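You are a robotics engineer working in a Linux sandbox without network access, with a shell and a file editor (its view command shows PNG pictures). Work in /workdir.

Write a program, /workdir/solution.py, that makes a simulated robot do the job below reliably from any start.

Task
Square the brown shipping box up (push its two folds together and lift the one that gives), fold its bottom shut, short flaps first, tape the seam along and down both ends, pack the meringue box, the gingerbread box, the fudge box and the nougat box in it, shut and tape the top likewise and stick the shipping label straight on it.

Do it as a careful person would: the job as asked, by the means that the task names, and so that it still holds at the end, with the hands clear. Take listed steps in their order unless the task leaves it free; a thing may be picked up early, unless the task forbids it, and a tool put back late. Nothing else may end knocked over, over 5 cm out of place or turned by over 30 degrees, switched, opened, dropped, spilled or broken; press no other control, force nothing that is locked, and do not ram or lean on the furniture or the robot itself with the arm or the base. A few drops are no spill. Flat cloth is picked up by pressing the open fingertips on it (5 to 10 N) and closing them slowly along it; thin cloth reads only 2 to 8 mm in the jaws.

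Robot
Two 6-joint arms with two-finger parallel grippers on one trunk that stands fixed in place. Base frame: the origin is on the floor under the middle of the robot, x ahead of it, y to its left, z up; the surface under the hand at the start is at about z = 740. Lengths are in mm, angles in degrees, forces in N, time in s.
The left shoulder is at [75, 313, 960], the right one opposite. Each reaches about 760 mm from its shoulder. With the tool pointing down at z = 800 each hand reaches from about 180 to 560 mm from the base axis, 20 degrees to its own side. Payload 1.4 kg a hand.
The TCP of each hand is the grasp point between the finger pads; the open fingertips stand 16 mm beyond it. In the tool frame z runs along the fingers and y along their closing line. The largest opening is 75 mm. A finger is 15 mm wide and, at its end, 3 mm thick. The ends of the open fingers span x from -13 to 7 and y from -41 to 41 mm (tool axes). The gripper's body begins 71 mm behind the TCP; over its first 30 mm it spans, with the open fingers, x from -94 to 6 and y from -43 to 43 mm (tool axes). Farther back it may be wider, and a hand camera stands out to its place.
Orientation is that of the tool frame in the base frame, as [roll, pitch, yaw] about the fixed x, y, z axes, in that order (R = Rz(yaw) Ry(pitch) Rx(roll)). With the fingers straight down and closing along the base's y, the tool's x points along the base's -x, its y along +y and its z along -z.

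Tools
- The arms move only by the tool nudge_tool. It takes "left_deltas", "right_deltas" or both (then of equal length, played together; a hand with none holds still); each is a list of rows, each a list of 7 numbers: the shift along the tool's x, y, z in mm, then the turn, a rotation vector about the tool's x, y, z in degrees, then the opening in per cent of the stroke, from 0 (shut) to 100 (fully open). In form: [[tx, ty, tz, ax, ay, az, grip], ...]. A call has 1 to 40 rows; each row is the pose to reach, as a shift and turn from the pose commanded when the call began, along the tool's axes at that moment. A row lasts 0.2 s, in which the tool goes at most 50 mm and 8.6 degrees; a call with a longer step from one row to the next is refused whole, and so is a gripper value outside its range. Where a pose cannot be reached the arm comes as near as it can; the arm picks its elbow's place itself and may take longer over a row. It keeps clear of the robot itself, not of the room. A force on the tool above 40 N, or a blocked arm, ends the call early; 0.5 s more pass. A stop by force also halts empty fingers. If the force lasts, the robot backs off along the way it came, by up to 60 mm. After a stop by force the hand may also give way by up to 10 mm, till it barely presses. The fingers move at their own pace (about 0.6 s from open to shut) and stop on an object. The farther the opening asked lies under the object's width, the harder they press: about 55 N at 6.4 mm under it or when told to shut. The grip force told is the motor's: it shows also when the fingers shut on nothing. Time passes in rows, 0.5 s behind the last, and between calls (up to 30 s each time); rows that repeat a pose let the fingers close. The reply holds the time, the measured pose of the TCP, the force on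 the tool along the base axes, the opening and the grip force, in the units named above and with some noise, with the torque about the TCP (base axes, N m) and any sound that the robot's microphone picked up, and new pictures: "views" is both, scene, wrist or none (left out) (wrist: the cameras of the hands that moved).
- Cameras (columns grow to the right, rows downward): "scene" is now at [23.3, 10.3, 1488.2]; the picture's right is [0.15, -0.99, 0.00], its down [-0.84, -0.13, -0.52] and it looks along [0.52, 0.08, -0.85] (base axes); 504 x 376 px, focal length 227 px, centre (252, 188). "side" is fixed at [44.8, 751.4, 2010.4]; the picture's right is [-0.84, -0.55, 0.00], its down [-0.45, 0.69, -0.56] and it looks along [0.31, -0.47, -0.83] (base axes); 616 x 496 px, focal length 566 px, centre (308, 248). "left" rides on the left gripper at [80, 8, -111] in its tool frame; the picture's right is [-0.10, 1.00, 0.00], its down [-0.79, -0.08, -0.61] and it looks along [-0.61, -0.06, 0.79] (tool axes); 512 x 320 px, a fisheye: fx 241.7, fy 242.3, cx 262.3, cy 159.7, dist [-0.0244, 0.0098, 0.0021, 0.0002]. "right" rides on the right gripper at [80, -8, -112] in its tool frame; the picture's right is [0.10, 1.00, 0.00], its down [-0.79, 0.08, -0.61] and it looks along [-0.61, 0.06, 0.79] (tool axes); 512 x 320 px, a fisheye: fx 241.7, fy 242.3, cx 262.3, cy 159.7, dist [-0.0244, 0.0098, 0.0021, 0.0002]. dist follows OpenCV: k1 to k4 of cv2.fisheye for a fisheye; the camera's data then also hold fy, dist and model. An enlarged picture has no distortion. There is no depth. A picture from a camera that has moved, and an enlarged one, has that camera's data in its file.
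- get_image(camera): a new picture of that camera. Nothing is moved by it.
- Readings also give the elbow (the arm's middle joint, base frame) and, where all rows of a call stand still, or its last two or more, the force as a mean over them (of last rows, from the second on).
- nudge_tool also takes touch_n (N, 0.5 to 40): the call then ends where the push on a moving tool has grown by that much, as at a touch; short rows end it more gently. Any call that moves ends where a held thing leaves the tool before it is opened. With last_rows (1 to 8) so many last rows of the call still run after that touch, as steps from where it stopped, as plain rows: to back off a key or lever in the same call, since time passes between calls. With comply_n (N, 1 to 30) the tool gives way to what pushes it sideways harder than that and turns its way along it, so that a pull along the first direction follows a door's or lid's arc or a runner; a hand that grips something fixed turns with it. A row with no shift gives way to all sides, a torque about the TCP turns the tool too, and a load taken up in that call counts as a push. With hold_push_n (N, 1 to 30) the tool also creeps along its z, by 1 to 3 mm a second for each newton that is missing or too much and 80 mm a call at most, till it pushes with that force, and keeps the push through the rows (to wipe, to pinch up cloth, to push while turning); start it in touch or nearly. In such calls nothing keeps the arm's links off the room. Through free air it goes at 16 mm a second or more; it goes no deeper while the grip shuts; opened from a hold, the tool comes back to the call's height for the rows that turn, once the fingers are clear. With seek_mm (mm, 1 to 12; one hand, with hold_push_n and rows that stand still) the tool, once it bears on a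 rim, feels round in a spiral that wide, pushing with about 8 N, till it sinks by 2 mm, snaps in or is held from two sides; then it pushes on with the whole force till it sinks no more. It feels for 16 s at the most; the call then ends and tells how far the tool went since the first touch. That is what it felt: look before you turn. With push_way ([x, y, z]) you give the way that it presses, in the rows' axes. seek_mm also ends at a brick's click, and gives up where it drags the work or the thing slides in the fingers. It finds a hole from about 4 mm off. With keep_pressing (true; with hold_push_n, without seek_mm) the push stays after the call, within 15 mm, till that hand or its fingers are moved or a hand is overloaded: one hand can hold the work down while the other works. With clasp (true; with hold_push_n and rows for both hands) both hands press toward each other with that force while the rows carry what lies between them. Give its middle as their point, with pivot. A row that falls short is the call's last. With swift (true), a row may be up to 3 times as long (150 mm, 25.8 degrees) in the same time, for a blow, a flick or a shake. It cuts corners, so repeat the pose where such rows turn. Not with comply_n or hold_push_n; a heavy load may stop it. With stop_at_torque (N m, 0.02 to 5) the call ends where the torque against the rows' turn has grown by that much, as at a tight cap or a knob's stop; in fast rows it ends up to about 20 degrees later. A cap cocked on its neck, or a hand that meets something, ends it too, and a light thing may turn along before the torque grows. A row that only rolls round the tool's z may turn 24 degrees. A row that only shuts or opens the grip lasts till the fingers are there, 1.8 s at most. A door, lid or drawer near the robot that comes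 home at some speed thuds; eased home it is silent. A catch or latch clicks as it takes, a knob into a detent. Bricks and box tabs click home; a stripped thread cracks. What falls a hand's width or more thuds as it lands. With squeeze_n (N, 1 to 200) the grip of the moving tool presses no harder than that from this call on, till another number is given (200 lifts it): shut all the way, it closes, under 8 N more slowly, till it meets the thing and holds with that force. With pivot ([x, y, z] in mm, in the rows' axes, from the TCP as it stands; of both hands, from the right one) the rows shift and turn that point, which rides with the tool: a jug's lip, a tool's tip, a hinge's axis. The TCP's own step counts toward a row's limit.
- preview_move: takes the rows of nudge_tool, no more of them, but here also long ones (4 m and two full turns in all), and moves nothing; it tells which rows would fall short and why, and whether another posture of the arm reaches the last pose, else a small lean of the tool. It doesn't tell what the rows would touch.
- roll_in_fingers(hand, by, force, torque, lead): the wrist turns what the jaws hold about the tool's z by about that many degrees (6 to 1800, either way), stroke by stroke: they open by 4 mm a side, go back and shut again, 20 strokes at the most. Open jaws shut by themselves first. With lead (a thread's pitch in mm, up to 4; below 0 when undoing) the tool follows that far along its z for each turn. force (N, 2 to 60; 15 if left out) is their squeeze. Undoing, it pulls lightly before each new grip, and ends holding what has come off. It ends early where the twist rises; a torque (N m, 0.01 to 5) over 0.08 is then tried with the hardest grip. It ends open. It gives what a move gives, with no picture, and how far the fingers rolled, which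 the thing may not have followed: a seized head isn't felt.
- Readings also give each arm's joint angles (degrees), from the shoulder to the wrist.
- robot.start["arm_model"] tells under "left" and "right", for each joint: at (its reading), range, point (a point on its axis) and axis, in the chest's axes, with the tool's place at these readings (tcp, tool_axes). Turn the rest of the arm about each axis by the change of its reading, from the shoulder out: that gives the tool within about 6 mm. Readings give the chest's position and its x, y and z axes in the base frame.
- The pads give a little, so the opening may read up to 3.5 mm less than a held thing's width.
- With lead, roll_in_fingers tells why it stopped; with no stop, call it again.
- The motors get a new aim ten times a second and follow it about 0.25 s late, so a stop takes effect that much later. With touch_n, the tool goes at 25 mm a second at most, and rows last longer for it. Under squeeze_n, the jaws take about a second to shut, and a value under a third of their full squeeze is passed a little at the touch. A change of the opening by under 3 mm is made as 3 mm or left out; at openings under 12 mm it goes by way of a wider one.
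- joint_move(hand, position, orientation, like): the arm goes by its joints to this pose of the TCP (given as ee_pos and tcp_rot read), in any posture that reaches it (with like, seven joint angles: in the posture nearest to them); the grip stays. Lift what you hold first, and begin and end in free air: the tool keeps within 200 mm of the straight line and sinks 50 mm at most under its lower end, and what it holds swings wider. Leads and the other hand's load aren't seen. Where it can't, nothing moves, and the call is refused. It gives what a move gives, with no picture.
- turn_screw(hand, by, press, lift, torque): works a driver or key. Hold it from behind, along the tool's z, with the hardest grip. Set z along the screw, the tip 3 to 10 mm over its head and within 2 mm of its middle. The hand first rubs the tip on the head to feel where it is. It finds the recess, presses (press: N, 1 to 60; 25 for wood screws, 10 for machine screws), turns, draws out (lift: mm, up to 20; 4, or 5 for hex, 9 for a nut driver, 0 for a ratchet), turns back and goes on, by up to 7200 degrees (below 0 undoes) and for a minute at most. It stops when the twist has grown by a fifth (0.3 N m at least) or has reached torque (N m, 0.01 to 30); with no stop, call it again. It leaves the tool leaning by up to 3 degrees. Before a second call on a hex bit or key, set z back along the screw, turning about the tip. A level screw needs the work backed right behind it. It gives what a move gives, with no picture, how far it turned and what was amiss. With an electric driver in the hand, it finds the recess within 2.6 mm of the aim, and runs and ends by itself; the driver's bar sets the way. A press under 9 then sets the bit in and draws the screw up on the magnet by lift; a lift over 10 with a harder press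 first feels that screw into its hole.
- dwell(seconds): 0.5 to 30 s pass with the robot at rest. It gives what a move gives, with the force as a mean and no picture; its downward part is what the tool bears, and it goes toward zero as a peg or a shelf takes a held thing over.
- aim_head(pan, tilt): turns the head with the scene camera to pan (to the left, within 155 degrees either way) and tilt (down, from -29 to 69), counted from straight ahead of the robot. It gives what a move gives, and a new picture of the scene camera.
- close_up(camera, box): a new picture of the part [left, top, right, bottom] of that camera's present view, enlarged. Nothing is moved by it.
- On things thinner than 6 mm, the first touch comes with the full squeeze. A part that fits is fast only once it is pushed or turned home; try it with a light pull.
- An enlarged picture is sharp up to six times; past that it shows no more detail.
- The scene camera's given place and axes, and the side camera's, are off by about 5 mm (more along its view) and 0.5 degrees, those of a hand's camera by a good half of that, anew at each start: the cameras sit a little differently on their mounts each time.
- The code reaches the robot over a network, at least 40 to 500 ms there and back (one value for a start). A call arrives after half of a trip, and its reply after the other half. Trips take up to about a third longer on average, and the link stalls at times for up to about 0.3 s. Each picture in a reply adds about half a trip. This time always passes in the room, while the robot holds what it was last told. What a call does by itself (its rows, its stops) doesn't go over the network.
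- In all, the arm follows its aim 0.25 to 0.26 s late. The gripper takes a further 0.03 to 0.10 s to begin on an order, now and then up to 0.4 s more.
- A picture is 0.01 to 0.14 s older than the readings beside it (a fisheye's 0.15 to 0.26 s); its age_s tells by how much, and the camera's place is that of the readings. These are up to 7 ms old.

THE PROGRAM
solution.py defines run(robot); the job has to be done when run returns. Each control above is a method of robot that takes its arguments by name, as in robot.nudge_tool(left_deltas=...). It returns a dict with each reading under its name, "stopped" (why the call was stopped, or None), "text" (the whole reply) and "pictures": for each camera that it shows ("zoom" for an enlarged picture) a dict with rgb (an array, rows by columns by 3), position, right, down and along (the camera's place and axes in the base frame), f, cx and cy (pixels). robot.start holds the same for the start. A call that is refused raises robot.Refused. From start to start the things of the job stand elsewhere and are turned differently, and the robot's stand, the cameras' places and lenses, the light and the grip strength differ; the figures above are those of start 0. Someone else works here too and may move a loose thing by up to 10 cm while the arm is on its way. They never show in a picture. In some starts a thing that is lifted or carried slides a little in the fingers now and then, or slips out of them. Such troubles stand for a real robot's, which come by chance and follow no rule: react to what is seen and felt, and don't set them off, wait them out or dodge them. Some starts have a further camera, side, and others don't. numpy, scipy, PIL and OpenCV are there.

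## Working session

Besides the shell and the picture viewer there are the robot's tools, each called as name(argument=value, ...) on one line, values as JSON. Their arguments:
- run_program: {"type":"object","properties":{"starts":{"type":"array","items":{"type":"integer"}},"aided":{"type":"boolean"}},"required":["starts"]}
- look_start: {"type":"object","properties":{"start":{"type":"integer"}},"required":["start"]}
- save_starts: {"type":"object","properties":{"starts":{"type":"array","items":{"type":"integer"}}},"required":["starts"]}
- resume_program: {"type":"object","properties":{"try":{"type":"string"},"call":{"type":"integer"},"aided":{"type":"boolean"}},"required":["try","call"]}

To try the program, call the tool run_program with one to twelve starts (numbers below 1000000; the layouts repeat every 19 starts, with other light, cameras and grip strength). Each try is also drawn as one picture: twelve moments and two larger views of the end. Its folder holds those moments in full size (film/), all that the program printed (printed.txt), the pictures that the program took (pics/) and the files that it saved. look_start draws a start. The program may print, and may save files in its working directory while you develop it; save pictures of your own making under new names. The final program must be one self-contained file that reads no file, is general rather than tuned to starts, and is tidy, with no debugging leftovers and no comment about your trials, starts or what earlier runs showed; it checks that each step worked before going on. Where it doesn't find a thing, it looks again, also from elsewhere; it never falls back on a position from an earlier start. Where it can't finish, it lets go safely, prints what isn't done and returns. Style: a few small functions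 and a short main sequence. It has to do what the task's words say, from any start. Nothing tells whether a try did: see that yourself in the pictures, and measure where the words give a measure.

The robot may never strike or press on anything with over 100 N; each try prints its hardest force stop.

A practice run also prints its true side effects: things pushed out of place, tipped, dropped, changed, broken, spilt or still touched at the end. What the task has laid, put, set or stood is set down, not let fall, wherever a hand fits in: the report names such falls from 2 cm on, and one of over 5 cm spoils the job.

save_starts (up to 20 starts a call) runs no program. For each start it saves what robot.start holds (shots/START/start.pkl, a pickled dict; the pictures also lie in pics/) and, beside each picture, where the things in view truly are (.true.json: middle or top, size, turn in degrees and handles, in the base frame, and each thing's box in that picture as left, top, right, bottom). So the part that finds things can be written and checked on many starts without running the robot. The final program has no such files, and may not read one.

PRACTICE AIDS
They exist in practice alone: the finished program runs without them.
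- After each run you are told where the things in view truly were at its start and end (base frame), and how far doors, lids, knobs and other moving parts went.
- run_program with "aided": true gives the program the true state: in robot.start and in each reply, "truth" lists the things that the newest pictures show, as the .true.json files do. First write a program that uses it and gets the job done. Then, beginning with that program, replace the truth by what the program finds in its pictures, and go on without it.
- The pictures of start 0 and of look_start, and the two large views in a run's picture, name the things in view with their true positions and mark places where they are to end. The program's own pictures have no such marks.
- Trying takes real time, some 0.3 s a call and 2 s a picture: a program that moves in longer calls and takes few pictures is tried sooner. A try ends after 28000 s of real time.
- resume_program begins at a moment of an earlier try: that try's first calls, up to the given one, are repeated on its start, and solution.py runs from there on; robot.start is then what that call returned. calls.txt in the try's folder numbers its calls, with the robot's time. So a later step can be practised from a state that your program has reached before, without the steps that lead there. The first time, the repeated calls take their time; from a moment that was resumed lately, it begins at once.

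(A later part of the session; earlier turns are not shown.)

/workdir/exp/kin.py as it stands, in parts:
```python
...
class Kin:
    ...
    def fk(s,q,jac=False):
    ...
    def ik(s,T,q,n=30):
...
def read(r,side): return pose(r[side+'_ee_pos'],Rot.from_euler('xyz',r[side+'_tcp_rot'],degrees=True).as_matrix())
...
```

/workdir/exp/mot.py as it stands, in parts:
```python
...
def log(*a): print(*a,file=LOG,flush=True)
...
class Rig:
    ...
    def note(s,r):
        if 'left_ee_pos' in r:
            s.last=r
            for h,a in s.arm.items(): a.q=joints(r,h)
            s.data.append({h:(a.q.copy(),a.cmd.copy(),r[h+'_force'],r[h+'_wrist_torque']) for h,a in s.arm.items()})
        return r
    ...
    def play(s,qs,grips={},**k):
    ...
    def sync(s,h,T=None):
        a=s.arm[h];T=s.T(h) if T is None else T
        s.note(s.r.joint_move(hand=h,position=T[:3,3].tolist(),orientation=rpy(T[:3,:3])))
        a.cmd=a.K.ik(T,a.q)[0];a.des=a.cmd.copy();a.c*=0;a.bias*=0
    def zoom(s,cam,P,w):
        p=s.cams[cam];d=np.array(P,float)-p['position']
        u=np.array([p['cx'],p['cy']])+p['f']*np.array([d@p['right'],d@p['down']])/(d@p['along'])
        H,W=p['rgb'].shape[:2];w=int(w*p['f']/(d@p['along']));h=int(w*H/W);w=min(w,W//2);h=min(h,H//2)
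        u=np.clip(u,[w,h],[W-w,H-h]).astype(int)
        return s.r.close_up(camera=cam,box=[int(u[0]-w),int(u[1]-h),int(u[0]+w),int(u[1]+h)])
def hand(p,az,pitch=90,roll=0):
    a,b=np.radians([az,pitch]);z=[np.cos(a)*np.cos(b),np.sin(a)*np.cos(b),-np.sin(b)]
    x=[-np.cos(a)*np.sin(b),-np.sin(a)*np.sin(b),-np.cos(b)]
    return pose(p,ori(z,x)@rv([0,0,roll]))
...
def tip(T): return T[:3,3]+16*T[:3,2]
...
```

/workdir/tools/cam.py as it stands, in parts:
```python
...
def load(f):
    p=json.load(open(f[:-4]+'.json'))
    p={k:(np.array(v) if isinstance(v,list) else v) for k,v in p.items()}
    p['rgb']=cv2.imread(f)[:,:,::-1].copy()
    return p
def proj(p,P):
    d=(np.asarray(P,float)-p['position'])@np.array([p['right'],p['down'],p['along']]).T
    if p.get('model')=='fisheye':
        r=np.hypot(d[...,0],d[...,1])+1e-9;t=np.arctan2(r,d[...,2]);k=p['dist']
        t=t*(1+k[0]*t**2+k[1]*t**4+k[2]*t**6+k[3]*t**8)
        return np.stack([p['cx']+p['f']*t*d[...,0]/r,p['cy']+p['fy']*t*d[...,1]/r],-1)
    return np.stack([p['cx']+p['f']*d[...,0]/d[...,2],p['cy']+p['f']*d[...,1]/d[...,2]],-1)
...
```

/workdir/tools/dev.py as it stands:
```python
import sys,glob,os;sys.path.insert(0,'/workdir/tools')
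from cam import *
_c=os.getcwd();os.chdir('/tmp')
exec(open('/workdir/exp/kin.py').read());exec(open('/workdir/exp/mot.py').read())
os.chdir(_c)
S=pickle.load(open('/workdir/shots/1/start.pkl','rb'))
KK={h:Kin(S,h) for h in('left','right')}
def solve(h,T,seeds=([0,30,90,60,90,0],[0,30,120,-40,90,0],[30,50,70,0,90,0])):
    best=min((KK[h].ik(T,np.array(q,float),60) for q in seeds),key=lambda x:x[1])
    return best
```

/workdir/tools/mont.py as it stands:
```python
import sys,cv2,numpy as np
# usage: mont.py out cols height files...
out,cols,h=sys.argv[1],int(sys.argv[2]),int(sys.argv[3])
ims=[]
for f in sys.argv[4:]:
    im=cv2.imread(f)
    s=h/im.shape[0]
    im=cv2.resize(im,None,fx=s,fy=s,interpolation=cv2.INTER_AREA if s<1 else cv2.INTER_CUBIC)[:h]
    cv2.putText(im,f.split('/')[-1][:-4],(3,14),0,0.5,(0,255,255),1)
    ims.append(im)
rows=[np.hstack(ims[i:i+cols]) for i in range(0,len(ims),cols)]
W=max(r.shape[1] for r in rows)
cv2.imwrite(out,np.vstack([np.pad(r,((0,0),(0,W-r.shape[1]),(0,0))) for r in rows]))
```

View /workdir/start0/pics/000_scene.png

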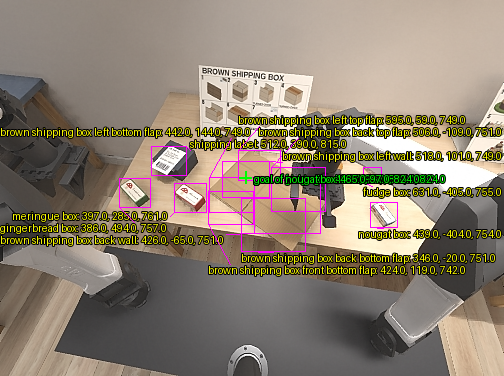

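```bash
cd /workdir; ls src shots/1 shots/1/pics; cat exp/e4.py; cat exp/e5.py; python3 - <<'E'
import json
for t in json.load(open('/workdir/shots/1/pics/000_scene.true.json')): print(t)
E
```

```text
shots/1:
pics
start.pkl

shots/1/pics:
000_left.json
000_left.png
000_left.true.json
000_right.json
000_right.png
000_right.true.json
000_scene.json
000_scene.png
000_scene.true.json
000_side.json
000_side.png
000_side.true.json

src:
def run(robot):
    g=Rig(robot);out=[]
    for h in('left','right'): g.sync(h)
    C=g.cams['scene']['position'];P=np.array([480,-40,1080.]);d=(P-C)/np.linalg.norm(P-C)
    z=np.array([0.5,0.8,0.1]);z-=d*(z@d)
    for roll,gr in ((0,0),(0,100),(-90,100),(-90,0)):
        T=pose(P,ori(z,d)@rv([0,0,roll]))
        g.move({'right':T},grips={'right':gr});g.settle(['right']);g.grip({'right':gr})
        for w,o in((170,-60),(50,-10)):
            p=g.zoom('scene',P+o*T[:3,2],w)['pictures']['zoom'];out.append((p,g.T('right')))
    pickle.dump(out,open('out.pkl','wb'))
def run(robot):
    g=Rig(robot);out=[];h='right'
    g.sync(h);t=things(robot.start)['fudge box'];c=t['centre']
    az=(t['yaw']+90)%180-90
    if az<-60: az+=180
    g.move({h:hand([c[0],c[1],860],az)});g.move({h:hand([c[0],c[1],762],az)});g.settle([h]);g.grip({h:0},6)
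    g.move({h:hand([c[0],c[1],950],az)})
    rng=np.random.default_rng(0);a=g.arm[h];n=0
    while n<90:
        T=hand([rng.uniform(330,560),rng.uniform(-330,120),rng.uniform(860,1100)],rng.uniform(-20,80),rng.uniform(15,100),rng.uniform(-90,90))
        q=a.des;ok=True
        for s in np.linspace(0,1,8):
            B=between(g.D(h),T,s);q,e=a.K.ik(B,q);ok&=e<0.5 and (q>a.K.lim[:,0]+4).all() and (q<a.K.lim[:,1]-4).all() and 25<q[4]<155 and (B@[90,0,-130,1])[2]>850
        if not ok: continue
        r=g.move({h:T});n+=1
        r=g.note(robot.dwell(seconds=1.0));t=things(r).get('fudge box')
        if t: out.append((a.q.copy(),a.cmd.copy(),a.c.copy(),t))
    pickle.dump((out,robot.start),open('out.pkl','wb'))
time_s
things
```

```bash
cd /workdir; cat tools/fit.py; python3 - <<'E'
import json
for t in json.load(open('/workdir/shots/1/pics/000_scene.true.json'))['things']: print({k:v for k,v in t.items() if k not in('box',)})
E
```

```text
exec(open('/workdir/tools/dev.py').read())
from scipy.optimize import least_squares
np.set_printoptions(precision=2)
def grav(K,q):
    T,Jm,P=K.fk(q,True);A=Jm[3:].T
    ms=[(1.4,(P[1]+P[2])/2,2),(1.0,(P[2]+P[3])/2,3),(0.45,(P[3]+P[4])/2,4),(0.4,P[5]+30*T[:3,2]*0,5),(0.75,(T@[-38,0,-95,1])[:3],6)]
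    tau=np.zeros(6)
    for m,c,n in ms:
        for j in range(n): tau[j]+=A[j]@np.cross((c-P[j])/1000,[0,0,-9.81*m])
    return tau
sets=[]
for d in sorted(glob.glob('runs/014*')):
    out,st=pickle.load(open(d+'/out.pkl','rb'));K=Kin(st,'right')
    sets.append((K,np.array([o[0] for o in out]),np.array([grav(K,o[0]) for o in out]),np.array([o[3]['centre'] for o in out]),np.array([o[2] for o in out])/LAG,np.array([[o[3]['yaw'],o[3]['tilt']] for o in out])))
def res(x,S,mode):
    K,Q,G,P,C,YT=S;r=[]
    for q,g,p,c,yt in zip(Q,G,P,C,YT):
        dq=x[:6].copy()
        if 'c' in mode: dq+=x[12:18]*g
        if 'b' in mode: dq+=x[18:24]*np.tanh(g/0.1)
        if 'd' in mode: dq+=x[24:30]*c
        T=K.fk(q+dq);R=T[:3,:3]@rv(x[9:12])@ori([0,0,-1],[1,0,0])
        yaw=np.degrees(np.arctan2(R[1,0],R[0,0]));tilt=np.degrees(np.arccos(R[2,2]))
        r+=[*((T@np.r_[x[6:9],1])[:3]-p),(((yaw-yt[0])+90)%180-90)*np.hypot(R[0,0],R[1,0])*0.7,(tilt-yt[1])*0.7]
    return np.r_[r,x[:6]*0.1,x[12:]*0.3]
for S in sets:
    print('--')
    for mode in('','c','cb','cbd'):
        f=least_squares(res,np.zeros(30),args=(S,mode),loss='soft_l1');x=f.x;r=f.fun[:5*len(S[1])].reshape(-1,5)
        print(mode,'rms',np.sqrt((r**2).mean(0)),'off',x[:6],'tool',x[6:9],*(('c',x[12:18]) if mode else ()),*(('b',x[18:24]) if 'b' in mode else ()),*(('d',x[24:]) if 'd' in mode else ()))
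print(sets[0][2].min(0),sets[0][2].max(0))
import matplotlib;matplotlib.use('Agg');import matplotlib.pyplot as plt
{'name': 'meringue box', 'centre': [409.0, 337.0, 761.0], 'size': [100.0, 50.0, 42.0], 'yaw': -169.0, 'tilt': 0, 'foot_top_z': [740.0, 782.0]}
{'name': 'brown shipping box inside', 'top': [433.0, 180.0, 823.0], 'size': [208.0, 148.0], 'yaw': -90.0}
{'name': 'gingerbread box', 'centre': [401.0, 509.0, 757.0], 'size': [105.0, 48.0, 34.0], 'yaw': -46.0, 'tilt': 0, 'foot_top_z': [740.0, 774.0]}
{'name': 'fudge box', 'centre': [491.0, -370.0, 755.0], 'size': [75.0, 45.0, 30.0], 'yaw': 93.0, 'tilt': 0, 'foot_top_z': [740.0, 770.0]}
{'name': 'nougat box', 'centre': [379.0, -408.0, 754.0], 'size': [80.0, 40.0, 28.0], 'yaw': 130.0, 'tilt': 0, 'foot_top_z': [740.0, 768.0]}
{'name': 'shipping label', 'centre': [583.0, 400.0, 815.0], 'size': [76.0, 114.0, 0.0], 'yaw': -90.0, 'tilt': 0, 'foot_top_z': [814.0, 816.0]}
{'name': 'short toadstool stem', 'centre': [448.0, -570.0, 777.0], 'size': [16.0, 16.0, 42.0], 'yaw': -90.0, 'tilt': 0, 'foot_top_z': [756.0, 798.0]}
{'name': 'tall toadstool stem', 'centre': [498.0, -620.0, 788.0], 'size': [18.0, 18.0, 65.0], 'yaw': -90.0, 'tilt': 0, 'foot_top_z': [756.0, 821.0]}
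{'name': 'chocolate fir', 'centre': [548.0, -570.0, 795.0], 'size': [29.0, 29.0, 78.0], 'yaw': -90.0, 'tilt': 0, 'foot_top_z': [756.0, 834.0]}
{'name': 'red tape gun', 'centre': [486.0, -204.0, 769.0], 'size': [307.0, 125.0, 58.0], 'yaw': -2.0, 'tilt': 0, 'foot_top_z': [740.0, 798.0], 'handles': [[392.0, -218.0, 769.0]]}
{'name': 'short toadstool stem', 'centre': [448.0, -670.0, 777.0], 'size': [16.0, 16.0, 42.0], 'yaw': -90.0, 'tilt': 0, 'foot_top_z': [756.0, 798.0]}
{'name': 'chocolate fir', 'centre': [548.0, -620.0, 795.0], 'size': [29.0, 29.0, 78.0], 'yaw': -90.0, 'tilt': 0, 'foot_top_z': [756.0, 834.0]}
{'name': 'cake pillar', 'centre': [598.0, -570.0, 801.0], 'size': [16.0, 16.0, 115.0], 'yaw': -90.0, 'tilt': 0, 'foot_top_z': [744.0, 859.0]}
{'name': 'drying block', 'centre': [523.0, -645.0, 754.0], 'size': [200.0, 200.0, 28.0], 'yaw': -90.0, 'tilt': 0, 'foot_top_z': [740.0, 768.0]}
{'name': 'chocolate fir', 'centre': [548.0, -670.0, 795.0], 'size': [29.0, 29.0, 78.0], 'yaw': -90.0, 'tilt': 0, 'foot_top_z': [756.0, 834.0]}
{'name': 'cake pillar', 'centre': [598.0, -620.0, 801.0], 'size': [16.0, 16.0, 115.0], 'yaw': -90.0, 'tilt': 0, 'foot_top_z': [744.0, 859.0]}
```

```bash
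cd /workdir; ls runs/013_start1/pics | head -30; rm -f view/a.png; python3 tools/mont.py view/a.png 3 376 $(ls runs/013_start1/pics/*zoom*.png | sed -n '3p;4p;5p') shots/1/pics/000_right.png shots/5/pics/000_left.png
```

```text
000_left.json
000_left.png
000_right.json
000_right.png
000_scene.json
000_scene.png
000_side.json
000_side.png
012_side.json
012_side.png
015_side.json
015_side.png
017_side.json
017_side.png
020_side.json
020_side.png
022_side.json
022_side.png
025_side.json
025_side.png
027_side.json
027_side.png
030_side.json
030_side.png
033_side.json
033_side.png
036_side.json
036_side.png
038_side.json
038_side.pngls: cannot access 'runs/013_start1/pics/*zoom*.png': No such file or directory
```

View /workdir/view/a.png

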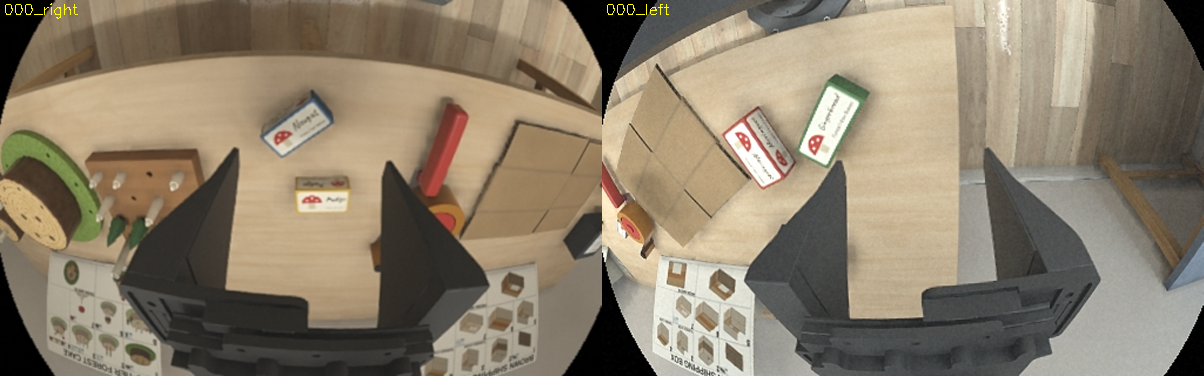

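```bash
cd /workdir; cat > tools/pick.py <<'E'
exec(open('/workdir/tools/dev.py').read())
rng=np.random.default_rng(1);K=KK['right'];C=np.array([20,0,1487.])
BOX=np.array([[-102,10,-82,82,-115,-48],[-82,-5,-38,38,-190,-110],[0,122,-38,38,-150,-78]])
PTS=np.array([[x,y,z] for y in(-40,40) for x,z in((0,16),(6,-8),(-20,-8))]+[[0,y,30] for y in (-40,40)],float)
s=np.linspace(0,1,60)[:,None,None]
def vis(T):
    c=T[:3,:3].T@(C-T[:3,3]);d=c/np.linalg.norm(c)
    if abs(d[1])>0.6 or abs(d[2])>0.8: return False
    X=(PTS+s*260*d).reshape(-1,3)
    return not any(((X>b[::2])&(X<b[1::2])).all(1).any() for b in BOX)
def armvis(T,P):
    X=tip(T)+np.linspace(0,1,40)[:,None]*(C-tip(T))
    L=np.vstack([a+(b-a)*np.linspace(0,1,8)[:,None] for a,b in zip(P[:-1],P[1:])])
    return np.linalg.norm(X[:,None]-L,axis=2).min()>95
def info(q):
    T,Jm,_=K.fk(q,True);H=[]
    for y in(-39,39):
        p=T[:3,:3]@[0,y,16];Jp=Jm[:3]+np.cross(Jm[3:].T,p).T*np.pi/180;H.append(np.c_[Jp,np.eye(3)])
    d=tip(T)-C;d/=np.linalg.norm(d);Pm=np.eye(3)-np.outer(d,d)
    return np.vstack([Pm@(H[0]+H[1])/2/1.5,Pm@(H[0]-H[1])/0.7]),H
cands=[];work=[]
while len(cands)<500:
    P=np.array([rng.uniform(290,560),rng.uniform(-380,140),rng.uniform(880,1000)])
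    T=hand(P,rng.uniform(-30,80),rng.uniform(10,100),rng.uniform(-100,100))
    if (P[0]-20)<0.42*(1487-P[2]) or not vis(T): continue
    cor=np.array([[x,y,z] for b in BOX for x in b[:2] for y in b[2:4] for z in b[4:]])@T[:3,:3].T+P
    if cor[:,2].min()<885 or cor[:,0].max()>590: continue
    q,e=K.ik(T,np.array([10,40,90,20,90,0.]),25)
    if e>0.5 or (q<K.lim[:,0]+8).any() or (q>K.lim[:,1]-8).any() or not 35<q[4]<145: continue
    if armvis(T,K.fk(q,True)[2]): cands.append((q,T))
while len(work)<100:
    T=hand([rng.uniform(300,560),rng.uniform(-400,150),rng.uniform(750,980)],rng.uniform(-20,70),rng.choice([90,90,75,60,45,20]),rng.uniform(-90,90))
    q,e=K.ik(T,np.array([10,40,90,20,90,0.]),25)
    if e<0.5: work.append(info(q)[1][0])
W=np.vstack(work);WW=W.T@W/100
I=[info(q)[0] for q,T in cands];I=[h.T@h for h in I]
A0=np.diag([1/9]*6+[1/225,1/225,1/4]);sel=list(rng.choice(500,10))
for it in range(4):
    for k in range(10):
        A=A0+sum(I[j] for i,j in enumerate(sel) if i!=k)
        sc=[np.trace(np.linalg.solve(A+I[j],WW))+(9 if any(np.abs(cands[j][0]-cands[m][0]).max()<25 for i,m in enumerate(sel) if i!=k) else 0) for j in range(500)];sel[k]=int(np.argmin(sc))
    print(np.sqrt(min(sc)))
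Q=[cands[j][0] for j in sel];o=[];cur=np.array([0,20,90,70,90,0])
while Q:
    i=int(np.argmin([np.abs(q-cur).max() for q in Q]));cur=Q.pop(i);o.append(cur)
for q in o: T=K.fk(q);print(q.round(),tip(T),T[:3,2].round(2))
print([q.round().astype(int).tolist() for q in o]);print(K.lim,KK['left'].lim)
E
timeout 500 python3 tools/pick.py
```

```text
2.2561636767833106
2.2479991619004815
2.2479991619004815
2.2479991619004815
[26. 54. 48. 79. 90. 35.] [444.8 -80.3 866.9] [-0. -0. -1.]
[-27.  36.  70.  67.  42.  16.] [ 488.7 -357.8  971.4] [ 0.4  0.6 -0.7]
[  1.   1. 103.  76.  90.  44.] [ 307.7 -263.9  967.6] [ 0.  0. -1.]
[-39.   6. 125.  54.  45.   1.] [ 305.5 -332.2  912.1] [ 0.4  0.6 -0.7]
[  8. -23. 131.  43.  36. -66.] [ 297.6 -144.   986.5] [ 0.2  0.8 -0.5]
[  6. -43. 159.  13.  36. -87.] [ 298.  -150.1  964.8] [ 0.4  0.9 -0.4]
[ 44. -10. 153. -38.  56. -68.] [304.3  29.1 977.8] [ 0.2  1.  -0.2]
[ 24.  21. 115. -27.  39. -56.] [493.   23.9 984.6] [ 0.2  0.9 -0.2]
[ -17.   40.   66.   75.   38. -102.] [ 519.7 -320.4  930. ] [ 0.2  0.8 -0.6]
[ 34.  35. 102. -29.  46.  87.] [427.8 136.1 987.4] [ 0.2  1.  -0.2]
[[26, 54, 48, 79, 90, 35], [-27, 36, 70, 67, 42, 16], [1, 1, 103, 76, 90, 44], [-39, 6, 125, 54, 45, 1], [8, -23, 131, 43, 36, -66], [6, -43, 159, 13, 36, -87], [44, -10, 153, -38, 56, -68], [24, 21, 115, -27, 39, -56], [-17, 40, 66, 75, 38, -102], [34, 35, 102, -29, 46, 87]]
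[[-148.  173.]
 [ -88.  118.]
 [   2.  175.]
 [ -88.   88.]
 [   2.  178.]
 [-118.  118.]] [[-148.  173.]
 [ -88.  118.]
 [   2.  175.]
 [ -88.   88.]
 [   2.  178.]
 [-118.  118.]]
```

```bash
cd /workdir; cat > exp/e6.py <<'E'
POSES=np.array([[26,54,48,79,90,35],[-27,36,70,67,42,16],[1,1,103,76,90,44],[-39,6,125,54,45,1],[8,-23,131,43,36,-66],[6,-43,159,13,36,-87],[44,-10,153,-38,56,-68],[24,21,115,-27,39,-56],[34,35,102,-29,46,87],[-17,40,66,75,38,-102]],float)
PARK=np.array([-35,0,95,75,90,0.])
def mir(h,q): return q*[-1,1,1,1,-1,-1]+[0,0,0,0,180,0] if h=='left' else q
def jmove(g,Q):
    n=int(max(np.abs(q-g.arm[h].cmd).max() for h,q in Q.items())/5)+1
    qs={h:[g.arm[h].cmd+(q-g.arm[h].cmd)*(i+1)/n for i in range(n)] for h,q in Q.items()}
    log('minz',[min(tip(g.arm[h].K.fk(q))[2] for q in qs[h]).round() for h in qs])
    for h in Q: g.arm[h].des=Q[h].copy()
    return g.play(qs)
def run(robot):
    g=Rig(robot);out=[]
    for h in g.arm: g.sync(h)
    jmove(g,{h:mir(h,PARK) for h in g.arm})
    r=g.note(robot.aim_head(pan=0,tilt=55));g.cams['scene']=r['pictures']['scene'];first=r
    for h in g.arm:
        for q in POSES:
            jmove(g,{h:mir(h,q)});g.note(robot.dwell(seconds=0.7))
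            p=g.zoom('scene',g.T(h)[:3,3],95)['pictures']['zoom'];out.append((h,g.arm[h].q.copy(),g.arm[h].cmd.copy(),g.last[h+'_opening'],p))
        jmove(g,{h:mir(h,PARK)})
    z=[g.zoom('scene',[470,y,750],330) for y in(350,0,-350)]
    pickle.dump((out,robot.start,first,z),open('out.pkl','wb'))
E
cat exp/kin.py exp/mot.py exp/e6.py > solution.py
```

```text
(no output)
```

run_program(starts=[1,2,3], aided=true)

```text
start 1: the program ran to its end; ended at 147 s after 69 calls; force stops 0; side effects: none; picture: runs/015_start1/film.png
truly, at the start (base frame, mm): meringue box middle [409.0, 337.0, 761.0], turned -169.0 degrees; brown shipping box inside top [433.0, 180.0, 823.0], turned -90.0 degrees; gingerbread box middle [401.0, 509.0, 757.0], turned -46.0 degrees; fudge box middle [491.0, -370.0, 755.0], turned 93.0 degrees; nougat box middle [379.0, -408.0, 754.0], turned 130.0 degrees; shipping label middle [583.0, 400.0, 815.0], turned -90.0 degrees; short toadstool stem middle [448.0, -570.0, 777.0], turned -90.0 degrees; tall toadstool stem middle [498.0, -620.0, 788.0], turned -90.0 degrees; chocolate fir middle [548.0, -570.0, 795.0], turned -90.0 degrees; red tape gun middle [486.0, -204.0, 769.0], turned -2.0 degrees; short toadstool stem middle [448.0, -670.0, 777.0], turned -90.0 degrees; chocolate fir middle [548.0, -620.0, 795.0], turned -90.0 degrees; cake pillar middle [598.0, -570.0, 801.0], turned -90.0 degrees; drying block middle [523.0, -645.0, 754.0], turned -90.0 degrees; chocolate fir middle [548.0, -670.0, 795.0], turned -90.0 degrees; cake pillar middle [598.0, -620.0, 801.0], turned -90.0 degrees
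truly, at the end (base frame, mm): meringue box middle [409.0, 337.0, 761.0], turned -169.0 degrees; brown shipping box inside top [433.0, 180.0, 823.0], turned -90.0 degrees; gingerbread box middle [401.0, 509.0, 757.0], turned -46.0 degrees; fudge box middle [491.0, -370.0, 755.0], turned 93.0 degrees; nougat box middle [379.0, -408.0, 754.0], turned 130.0 degrees; shipping label middle [583.0, 400.0, 815.0], turned -90.0 degrees; brown shipping box left bottom flap middle [391.0, 210.0, 748.0], turned to 0.0 degrees (shut 90.0, open 0.0); brown shipping box front bottom flap middle [387.0, 180.0, 742.0], turned to 0.0 degrees (shut 90.0, open 0.0); short toadstool stem middle [448.0, -570.0, 777.0], turned -90.0 degrees; brown shipping box back bottom flap middle [387.0, 20.0, 751.0], turned to 0.0 degrees (shut 90.0, open 0.0); brown shipping box right bottom flap middle [391.0, -10.0, 745.0], turned to -0.0 degrees (shut 90.0, open 0.0); brown shipping box left wall middle [478.0, 210.0, 748.0], turned to 2.0 degrees (shut 90.0, open 0.0); tall toadstool stem middle [498.0, -620.0, 788.0], turned -90.0 degrees; brown shipping box back wall middle [478.0, 20.0, 751.0], turned to 178.0 degrees (shut 90.0, open 0.0); short toadstool stem middle [448.0, -670.0, 777.0], turned -90.0 degrees; chocolate fir middle [548.0, -570.0, 795.0], turned -90.0 degrees
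truly, parts that move: brown shipping box front bottom flap turns from 90 (shut) to 0 (open) degrees: 0 at the start, 0 to 0 on the way, 0 at the end; brown shipping box left bottom flap turns from 90 (shut) to 0 (open) degrees: 0 at the start, 0 to 0 on the way, 0 at the end; brown shipping box back bottom flap turns from 90 (shut) to 0 (open) degrees: 0 at the start, 0 to 0 on the way, 0 at the end; brown shipping box right bottom flap turns from 90 (shut) to 0 (open) degrees: -0 at the start, -0 to -0 on the way, -0 at the end; brown shipping box left wall turns from 90 (shut) to 0 (open) degrees: 2 at the start, 2 to 2 on the way, 2 at the end; brown shipping box back wall turns from 90 (shut) to 0 (open) degrees: 178 at the start, 178 to 178 on the way, 178 at the end; brown shipping box left top flap turns from 90 (shut) to 0 (open) degrees: 0 at the start, 0 to 0 on the way, 0 at the end; brown shipping box front top flap turns from 90 (shut) to 0 (open) degrees: 0 at the start, 0 to 0 on the way, 0 at the end

start 2: the program ran to its end; ended at 144 s after 69 calls; force stops 0; side effects: none; picture: runs/015_start2/film.png
truly, at the start (base frame, mm): meringue box middle [299.0, 331.0, 761.0], turned 21.0 degrees; brown shipping box inside top [312.0, 129.0, 823.0], turned -83.0 degrees; gingerbread box middle [307.0, 452.0, 757.0], turned -174.0 degrees; fudge box middle [294.0, -393.0, 755.0], turned -6.0 degrees; nougat box middle [421.0, -422.0, 754.0], turned -126.0 degrees; shipping label middle [443.0, 361.0, 815.0], turned -109.0 degrees; label feeder middle [467.0, 353.0, 777.0], turned -109.0 degrees; brown shipping box left wall middle [352.0, 164.0, 748.0], turned to 2.0 degrees (shut 90.0, open 0.0); brown shipping box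 left top flap middle [439.0, 174.0, 748.0], turned to 0.0 degrees (shut 90.0, open 0.0); brown shipping box left bottom flap middle [266.0, 154.0, 748.0], turned to 0.0 degrees (shut 90.0, open 0.0); red tape gun middle [415.0, -233.0, 769.0], turned -13.0 degrees; short toadstool stem middle [348.0, -620.0, 777.0], turned -90.0 degrees; brown shipping box front top flap middle [447.0, 145.0, 742.0], turned to 0.0 degrees (shut 90.0, open 0.0); brown shipping box front bottom flap middle [265.0, 124.0, 742.0], turned to 0.0 degrees (shut 90.0, open 0.0); chocolate fir middle [448.0, -620.0, 795.0], turned -90.0 degrees; tall toadstool stem middle [398.0, -670.0, 788.0], turned -90.0 degrees
truly, at the end (base frame, mm): meringue box middle [299.0, 331.0, 761.0], turned 21.0 degrees; brown shipping box inside top [312.0, 129.0, 823.0], turned -83.0 degrees; gingerbread box middle [307.0, 452.0, 757.0], turned -174.0 degrees; fudge box middle [294.0, -393.0, 755.0], turned -6.0 degrees; nougat box middle [421.0, -422.0, 754.0], turned -126.0 degrees; shipping label middle [443.0, 361.0, 815.0], turned -109.0 degrees; brown shipping box left bottom flap middle [266.0, 154.0, 748.0], turned to 0.0 degrees (shut 90.0, open 0.0); brown shipping box front bottom flap middle [265.0, 124.0, 742.0], turned to 0.0 degrees (shut 90.0, open 0.0); brown shipping box left wall middle [352.0, 164.0, 748.0], turned to 2.0 degrees (shut 90.0, open 0.0); short toadstool stem middle [348.0, -620.0, 777.0], turned -90.0 degrees; brown shipping box left top flap middle [439.0, 174.0, 748.0], turned to 0.0 degrees (shut 90.0, open 0.0); brown shipping box front top flap middle [447.0, 145.0, 742.0], turned to 0.0 degrees (shut 90.0, open 0.0); chocolate fir middle [448.0, -620.0, 795.0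], turned -90.0 degrees; brown shipping box back bottom flap middle [283.0, -35.0, 751.0], turned to 0.0 degrees (shut 90.0, open 0.0); brown shipping box back wall middle [374.0, -24.0, 751.0], turned to 178.0 degrees (shut 90.0, open 0.0); tall toadstool stem middle [398.0, -670.0, 788.0], turned -90.0 degrees
truly, parts that move: brown shipping box left wall turns from 90 (shut) to 0 (open) degrees: 2 at the start, 2 to 2 on the way, 2 at the end; brown shipping box left top flap turns from 90 (shut) to 0 (open) degrees: 0 at the start, 0 to 0 on the way, 0 at the end; brown shipping box left bottom flap turns from 90 (shut) to 0 (open) degrees: 0 at the start, 0 to 0 on the way, 0 at the end; brown shipping box front top flap turns from 90 (shut) to 0 (open) degrees: 0 at the start, 0 to 0 on the way, 0 at the end; brown shipping box front bottom flap turns from 90 (shut) to 0 (open) degrees: 0 at the start, 0 to 0 on the way, 0 at the end; brown shipping box back bottom flap turns from 90 (shut) to 0 (open) degrees: 0 at the start, 0 to 0 on the way, 0 at the end; brown shipping box back wall turns from 90 (shut) to 0 (open) degrees: 178 at the start, 178 to 178 on the way, 178 at the end; brown shipping box back top flap turns from 90 (shut) to 0 (open) degrees: 0 at the start, 0 to 0 on the way, 0 at the end

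start 3: the program ran to its end; ended at 132 s after 69 calls; force stops 0; side effects: none; picture: runs/015_start3/film.png
truly, at the start (base frame, mm): brown shipping box middle [429.0, 54.0, 742.0], turned -79.0 degrees; meringue box middle [302.0, 275.0, 761.0], turned 10.0 degrees; brown shipping box inside top [385.0, 45.0, 823.0], turned -79.0 degrees; gingerbread box middle [361.0, 407.0, 757.0], turned -25.0 degrees; fudge box middle [290.0, -525.0, 755.0], turned 150.0 degrees; nougat box middle [456.0, -473.0, 754.0], turned -48.0 degrees; shipping label middle [482.0, 305.0, 815.0], turned -97.0 degrees; red tape gun middle [416.0, -323.0, 769.0], turned 5.0 degrees; short toadstool stem middle [348.0, -720.0, 777.0], turned -90.0 degrees; label feeder middle [508.0, 302.0, 777.0], turned -97.0 degrees; chocolate fir middle [448.0, -720.0, 795.0], turned -90.0 degrees; brown shipping box right bottom flap middle [379.0, -150.0, 745.0], turned to -0.0 degrees (shut 90.0, open 0.0); brown shipping box back bottom flap middle [369.0, -121.0, 751.0], turned to 0.0 degrees (shut 90.0, open 0.0); cake pillar middle [498.0, -720.0, 801.0], turned -90.0 degrees; tall toadstool stem middle [398.0, -770.0, 788.0], turned -90.0 degrees; chocolate fir middle [448.0, -770.0, 795.0], turned -90.0 degrees
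truly, at the end (base frame, mm): brown shipping box middle [429.0, 54.0, 742.0], turned -79.0 degrees; meringue box middle [302.0, 275.0, 761.0], turned 10.0 degrees; brown shipping box inside top [385.0, 45.0, 823.0], turned -79.0 degrees; gingerbread box middle [361.0, 407.0, 757.0], turned -25.0 degrees; fudge box middle [290.0, -525.0, 755.0], turned 150.0 degrees; nougat box middle [456.0, -473.0, 754.0], turned -48.0 degrees; shipping label middle [482.0, 305.0, 815.0], turned -97.0 degrees; brown shipping box left bottom flap middle [337.0, 67.0, 748.0], turned to 0.0 degrees (shut 90.0, open 0.0); brown shipping box front bottom flap middle [339.0, 36.0, 742.0], turned to 0.0 degrees (shut 90.0, open 0.0); brown shipping box left wall middle [423.0, 83.0, 748.0], turned to 2.0 degrees (shut 90.0, open 0.0); red tape gun middle [416.0, -323.0, 769.0], turned 5.0 degrees; brown shipping box left top flap middle [509.0, 100.0, 748.0], turned to 0.0 degrees (shut 90.0, open 0.0); label feeder middle [508.0, 302.0, 777.0], turned -97.0 degrees; brown shipping box front top flap middle [518.0, 71.0, 742.0], turned to 0.0 degrees (shut 90.0, open 0.0); short toadstool stem middle [348.0, -720.0, 777.0], turned -90.0 degrees; brown shipping box back bottom flap middle [369.0, -121.0, 751.0], turned to 0.0 degrees (shut 90.0, open 0.0)
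truly, parts that move: brown shipping box right bottom flap turns from 90 (shut) to 0 (open) degrees: -0 at the start, -0 to -0 on the way, -0 at the end; brown shipping box back bottom flap turns from 90 (shut) to 0 (open) degrees: 0 at the start, 0 to 0 on the way, 0 at the end; brown shipping box left bottom flap turns from 90 (shut) to 0 (open) degrees: 0 at the start, 0 to 0 on the way, 0 at the end; brown shipping box front bottom flap turns from 90 (shut) to 0 (open) degrees: 0 at the start, 0 to 0 on the way, 0 at the end; brown shipping box left wall turns from 90 (shut) to 0 (open) degrees: 2 at the start, 2 to 2 on the way, 2 at the end; brown shipping box left top flap turns from 90 (shut) to 0 (open) degrees: 0 at the start, 0 to 0 on the way, 0 at the end; brown shipping box front top flap turns from 90 (shut) to 0 (open) degrees: 0 at the start, 0 to 0 on the way, 0 at the end; brown shipping box back top flap turns from 90 (shut) to 0 (open) degrees: 0 at the start, 0 to 0 on the way, 0 at the end
```

```bash
cd /workdir; cat runs/015_start1/log.txt | tr '\n' ' '; cat > /tmp/v.py <<'E'
exec(open('/workdir/tools/dev.py').read())
out,st,first,z=pickle.load(open('/workdir/runs/015_start2/out.pkl','rb'))
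ims=[]
for h,q,c,o,p in out:
    T=Kin(st,h).fk(q);im=p['rgb'][:,:,::-1].copy()
    for y in(-39,39):
        u=proj(p,(T@[0,y,16,1])[:3]);cv2.circle(im,tuple(int(v) for v in u),4,(0,0,255),-1)
    ims.append(cv2.resize(im,None,fx=.6,fy=.6,interpolation=cv2.INTER_AREA))
    H,W=ims[0].shape[:2];ims[-1]=cv2.resize(ims[-1],(W,H))
cv2.imwrite('/workdir/view/a.png',np.vstack([np.hstack(ims[i:i+5]) for i in range(0,20,5)]))
E
rm -f view/a.png; python3 /tmp/v.py
```

```text
minz [np.float64(943.0), np.float64(942.0)] minz [np.float64(867.0)] minz [np.float64(874.0)] minz [np.float64(967.0)] minz [np.float64(909.0)] minz [np.float64(913.0)] minz [np.float64(961.0)] minz [np.float64(963.0)] minz [np.float64(978.0)] minz [np.float64(956.0)] minz [np.float64(902.0)] minz [np.float64(935.0)] minz [np.float64(867.0)] minz [np.float64(874.0)] minz [np.float64(967.0)] minz [np.float64(909.0)] minz [np.float64(913.0)] minz [np.float64(961.0)] minz [np.float64(963.0)] minz [np.float64(978.0)] minz [np.float64(956.0)] minz [np.float64(902.0)] minz [np.float64(935.0)] 
```

View /workdir/view/a.png

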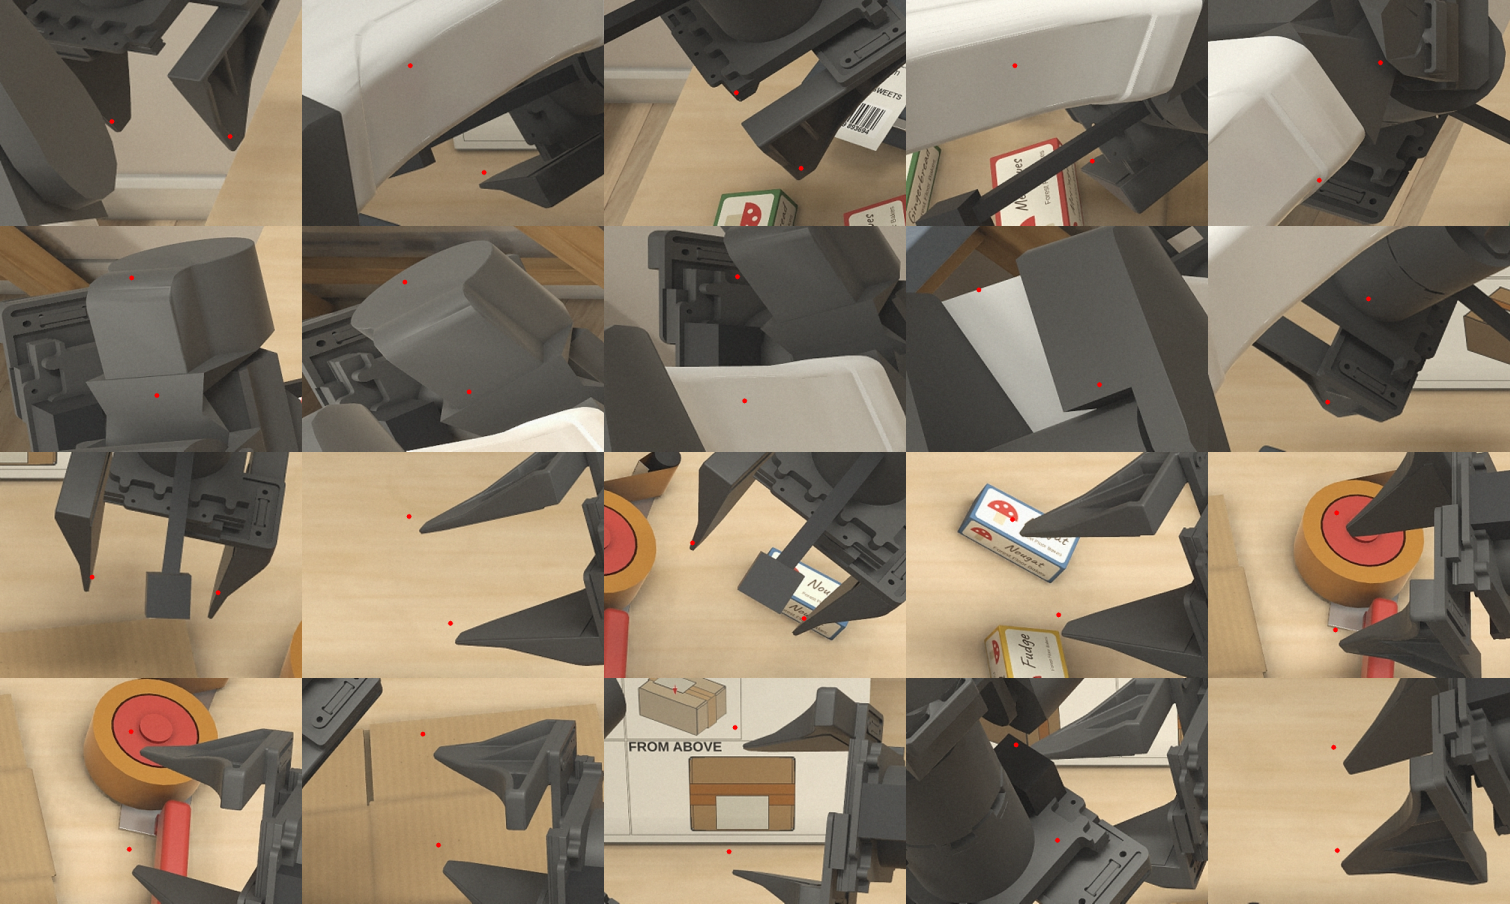

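```bash
cd /workdir; cat > tools/cal1.py <<'E'
exec(open('/workdir/tools/dev.py').read())
from scipy.optimize import least_squares,minimize
np.set_printoptions(precision=2)
q=np.array([24,21,115,-27,39,-56.]);print(KK['left'].fk(q),KK['right'].fk(q))
def finger(m,sgn,op):
    # sections: t, x+, x-, thick+, thick-
    P=[]
    for t,(xp,xm,tp,tm) in zip((0,36),m.reshape(2,4)):
        P+=[[xp,0,t],[xm,0,t],[xp,tp,t],[xm,tm,t]]
    P=np.array(P,float);return np.c_[P[:,0],sgn*(P[:,1]+op/2),16-P[:,2]]
def score(p,T,hulls):
    V=np.log(p['rgb'].max(2).astype(np.float32)+10)
    U=[proj(p,h@T[:3,:3].T+T[:3,3]) for h in hulls];lo=np.floor(np.vstack(U).min(0))-8;hi=np.vstack(U).max(0)+8
    size=(hi-lo).astype(int);K=0
    for u in U:
        m=np.zeros(size[::-1]*3,np.uint8);cv2.fillConvexPoly(m,cv2.convexHull((((u-lo)*3+1)*16).astype(np.int32)),255,cv2.LINE_8,4)
        m=cv2.resize(m,tuple(size),interpolation=cv2.INTER_AREA).astype(np.float32)/255
        b=np.zeros(size[::-1],np.uint8);cv2.fillConvexPoly(b,cv2.convexHull((u[4:]-lo).astype(np.int32)),1)
        w=np.clip(cv2.distanceTransform(1-b,cv2.DIST_L2,3)/8-0.5,0,1)
        gy,gx=np.gradient(cv2.GaussianBlur(m,(0,0),1.0));K=K+np.dstack([gx*w,gy*w])
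    gy,gx=np.gradient(cv2.GaussianBlur(V,(0,0),0.8));G=np.dstack([gx,gy]);G/=np.hypot(gx,gy)[...,None]+0.1
    G=np.pad(G,((100,100),(100,100),(0,0)))
    return -cv2.matchTemplate(G,K.astype(np.float32),cv2.TM_CCORR)/np.linalg.norm(K,axis=2).sum(),lo+100
def best(p,T,hulls,w):
    S,o=score(p,T,hulls);o=o.astype(int);w=int(w*p['f']/np.linalg.norm(T[:3,3]-p['position']))
    a=np.maximum(o-w,1);W=S[a[1]:o[1]+w,a[0]:o[0]+w];j,i=np.unravel_index(W.argmax(),W.shape);i+=a[0];j+=a[1]
    sub=lambda l,c,r:np.clip((l-r)/(2*(l-2*c+r)-1e-9),-.5,.5)
    return np.array([i+sub(*S[j,i-1:i+2]),j+sub(*S[j-1:j+2,i])])-o,S[j,i]
def tf(K,q,x):
    T=K.fk(q+x[:6]);T[:3,3]+=x[6:9];return T
M=np.array([6,-5,2,2,6,-37,8,6.])
def calib(K,obs,M,verbose=False):
    x=np.zeros(9)
    for it in range(3):
        D=[]
        for q,op,p in obs:
            T=tf(K,q,x);F=[finger(M,s,op) for s in(-1,1)]
            if it==0: b=best(p,T,F,35);B=[b,b]
            else: B=[best(p,T,[f],8 if it==1 else 5) for f in F]
            for s,(d,sc) in zip((-1,1),B):
                c=np.array([-5,s*(op/2+2),8,1]);D.append((q,p,c,proj(p,(T@c)[:3])+d,sc))
        def res(x):
            r=np.array([(proj(p,(tf(K,q,x)@c)[:3])-u)*np.linalg.norm(K.fk(q)[:3,3]-p['position'])/p['f']*(sc>0.2) for q,p,c,u,sc in D]).reshape(-1,2,2)
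            return np.r_[r.mean(1).ravel()/1.2,(r[:,0]-r[:,1]).ravel()/0.6,x/np.r_[[3]*6,15,15,15]]
        f=least_squares(res,x,loss='soft_l1');x=f.x;n=len(obs)*2
        if verbose: print(it,x,'rms',f.fun[:n].std()*1.2,f.fun[n:2*n].std()*.6)
    if verbose: print(np.array([d[4] for d in D]),'\n',f.fun[:n]*1.2,'\n',f.fun[n:2*n]*.6)
    return x,D
if __name__=='__main__':
  ALL=[]
  for d in sorted(glob.glob('runs/015*')):
    out,st,first,z=pickle.load(open(d+'/out.pkl','rb'));K=Kin(st,'right')
    obs=[(q,o,p) for h,q,c,o,p in out if h=='right']
    x,D=calib(K,obs,M,True);ALL+=[(tf(K,q,x),o,p) for q,o,p in obs]
  pickle.dump(ALL,open('/tmp/all.pkl','wb'))
E
python3 tools/cal1.py
```

```text
[[  0.6    0.77   0.23 487.73]
 [  0.3    0.04  -0.95  -6.83]
 [ -0.74   0.64  -0.2  981.21]
 [  0.     0.     0.     1.  ]] [[  0.6   -0.77   0.23 487.7 ]
 [ -0.3    0.04   0.95   6.71]
 [ -0.74  -0.64  -0.2  981.27]
 [  0.     0.     0.     1.  ]]
0 [  0.51   1.3   -0.66  -2.23   0.02   0.64 -17.38 -12.84   4.99] rms 5.315528137584658 0.984053696800875
1 [ -0.4    0.39   0.99  -4.85  -0.59   2.38 -27.83  -4.97  15.45] rms 1.0629518624031127 1.392614590218204
2 [ -0.46   0.2    1.61  -5.1   -0.4    2.22 -26.59  -4.36  17.99] rms 1.2169177009920553 1.4298439008609916
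[0.22 0.58 0.51 0.45 0.31 0.64 0.57 0.44 0.55 0.54 0.54 0.43 0.53 0.46 0.4  0.39 0.11 0.22 0.62 0.57] 
 [ 0.18 -2.02 -0.02 -1.86  1.09  0.6   0.35  3.35 -1.6   0.18  0.87 -0.38  0.23  0.54  2.01 -0.66 -0.97  0.08  0.4  -0.01] 
 [-3.24  1.13 -1.62 -0.44  0.16 -1.83 -0.98  0.18  0.66  1.84 -0.32  1.28 -0.07  0.56 -3.1   0.77  1.94 -0.15 -0.11  1.5 ]
0 [ 0.29  0.15  0.25 -0.38 -0.16  0.65 -6.88 -6.87 -3.39] rms 5.03032746051285 0.36317380673614114
1 [ -0.57   0.34   2.    -3.67  -0.2    5.16 -13.79  -0.66   6.93] rms 1.957801699265751 1.92670413232244
2 [  0.04  -0.12   1.5   -3.22   0.69   5.56 -12.8   -2.39   1.93] rms 1.6372147609926555 1.5208916478415457
[0.53 0.58 0.56 0.39 0.44 0.61 0.57 0.39 0.58 0.51 0.52 0.44 0.55 0.47 0.45 0.35 0.22 0.24 0.58 0.62] 
 [-0.34 -1.89  0.23 -1.92  1.29  0.01  0.83  3.1  -1.86  0.56  0.17  0.1  -1.08  0.85  1.94 -0.74 -4.94  0.51 -0.07  0.07] 
 [-0.83 -1.17 -1.61 -0.44  1.34 -2.16 -1.21 -0.17  0.61  1.38 -0.43  0.83  0.19  0.23 -1.84  0.34 -5.21  0.9   0.13  1.32]
0 [-0.02 -2.35  4.56 -1.49 -0.72 -0.1  16.17  5.15  4.32] rms 3.371631370345228 0.7109931105412871
1 [-0.86  0.08  2.11  2.94 -2.32  1.65 21.02  6.95  5.58] rms 1.121109787309467 1.1136382034647756
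2 [-0.65 -0.11  2.3   2.19 -2.18  1.65 18.46  7.44  5.9 ] rms 1.2546147498456637 1.0508875825124893
[0.5  0.4  0.56 0.42 0.53 0.53 0.56 0.28 0.56 0.54 0.5  0.36 0.54 0.44 0.37 0.5  0.16 0.38 0.56 0.64] 
 [-1.01 -0.82 -0.29 -2.33  0.4   0.65  1.37  3.41 -2.6  -0.4   0.99  0.65 -0.36  1.21  0.14 -0.27 -0.05 -0.02  0.44 -0.2 ] 
 [-0.74 -0.35 -0.06 -0.57  2.02 -2.6  -2.69 -0.03 -0.09  0.74  0.73  0.62  0.13  0.05 -0.04  0.76  0.09  0.04  0.55  0.8 ]
```

```bash
cd /workdir; sed -i 's/^def mir(h,q): .*/def mir(h,q): return q/' exp/e6.py; sed -i 's/\[34,35,102,-29,46,87\]/[30,22,108,-30,46,60]/' exp/e6.py; cat > tools/cal2.py <<'E'
__name__='x';exec(open('/workdir/tools/cal1.py').read())
ALL=pickle.load(open('/tmp/all.pkl','rb'));ALL=[a for i,a in enumerate(ALL) if i%10!=8]
def crop(p,T,op):
    u=proj(p,(T@[0,0,0,1])[:3]);return p
def tot(m): 
    s=0
    for T,op,p in ALL[9:27]:
        s+=best(p,T,[finger(m,k,op) for k in(-1,1)],5)[1]
    return s/18
m=M.copy();b=tot(m);print(b)
for step in(2,1,1,.5):
    for i in(1,2,3,4,5,6,7):
        for sg in(1,-1):
            while True:
                n=m.copy();n[i]+=sg*step*(2 if i==5 else 1);v=tot(n)
                if v>b and n[[2,3,6,7]].min()>0: m,b=n,v
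                else: break
    print(m,b,flush=True)
ims=[]
for T,op,p in ALL[9:18]:
  d=best(p,T,[finger(m,k,op) for k in(-1,1)],5)[0]
  for k in(-1,1):
    u=proj(p,finger(m,k,op)@T[:3,:3].T+T[:3,3])+d;c=(u[:4].mean(0)*.6+.4*u[4:].mean(0)).astype(int)
    im=np.pad(p['rgb'][:,:,::-1],((60,60),(60,60),(0,0)))[c[1]:c[1]+120,c[0]:c[0]+120];im=cv2.resize(im,None,fx=2,fy=2,interpolation=cv2.INTER_CUBIC)
    cv2.polylines(im,[cv2.convexHull((((u-c+60)*2+.5)*16).astype(np.int32))],True,(0,255,0),1,cv2.LINE_AA,4);ims.append(im)
cv2.imwrite('view/a.png',np.vstack([np.hstack(ims[i:i+6]) for i in(0,6,12)]))
E
rm -f view/a.png; time python3 tools/cal2.py | tail -5
```

```text
0.4606177
[  6.  -5.   2.   2.   8. -37.   8.  10.] 0.50675935
[  6.  -5.   3.   2.   6. -35.   9.  10.] 0.53857696
[  6.  -5.   3.   2.   6. -35.   9.  10.] 0.53857696
[  6.   -5.    2.5   2.    6.5 -36.    9.5   9. ] 0.548697
real	0m44.810s
user	0m37.697s
sys	0m6.959s
```

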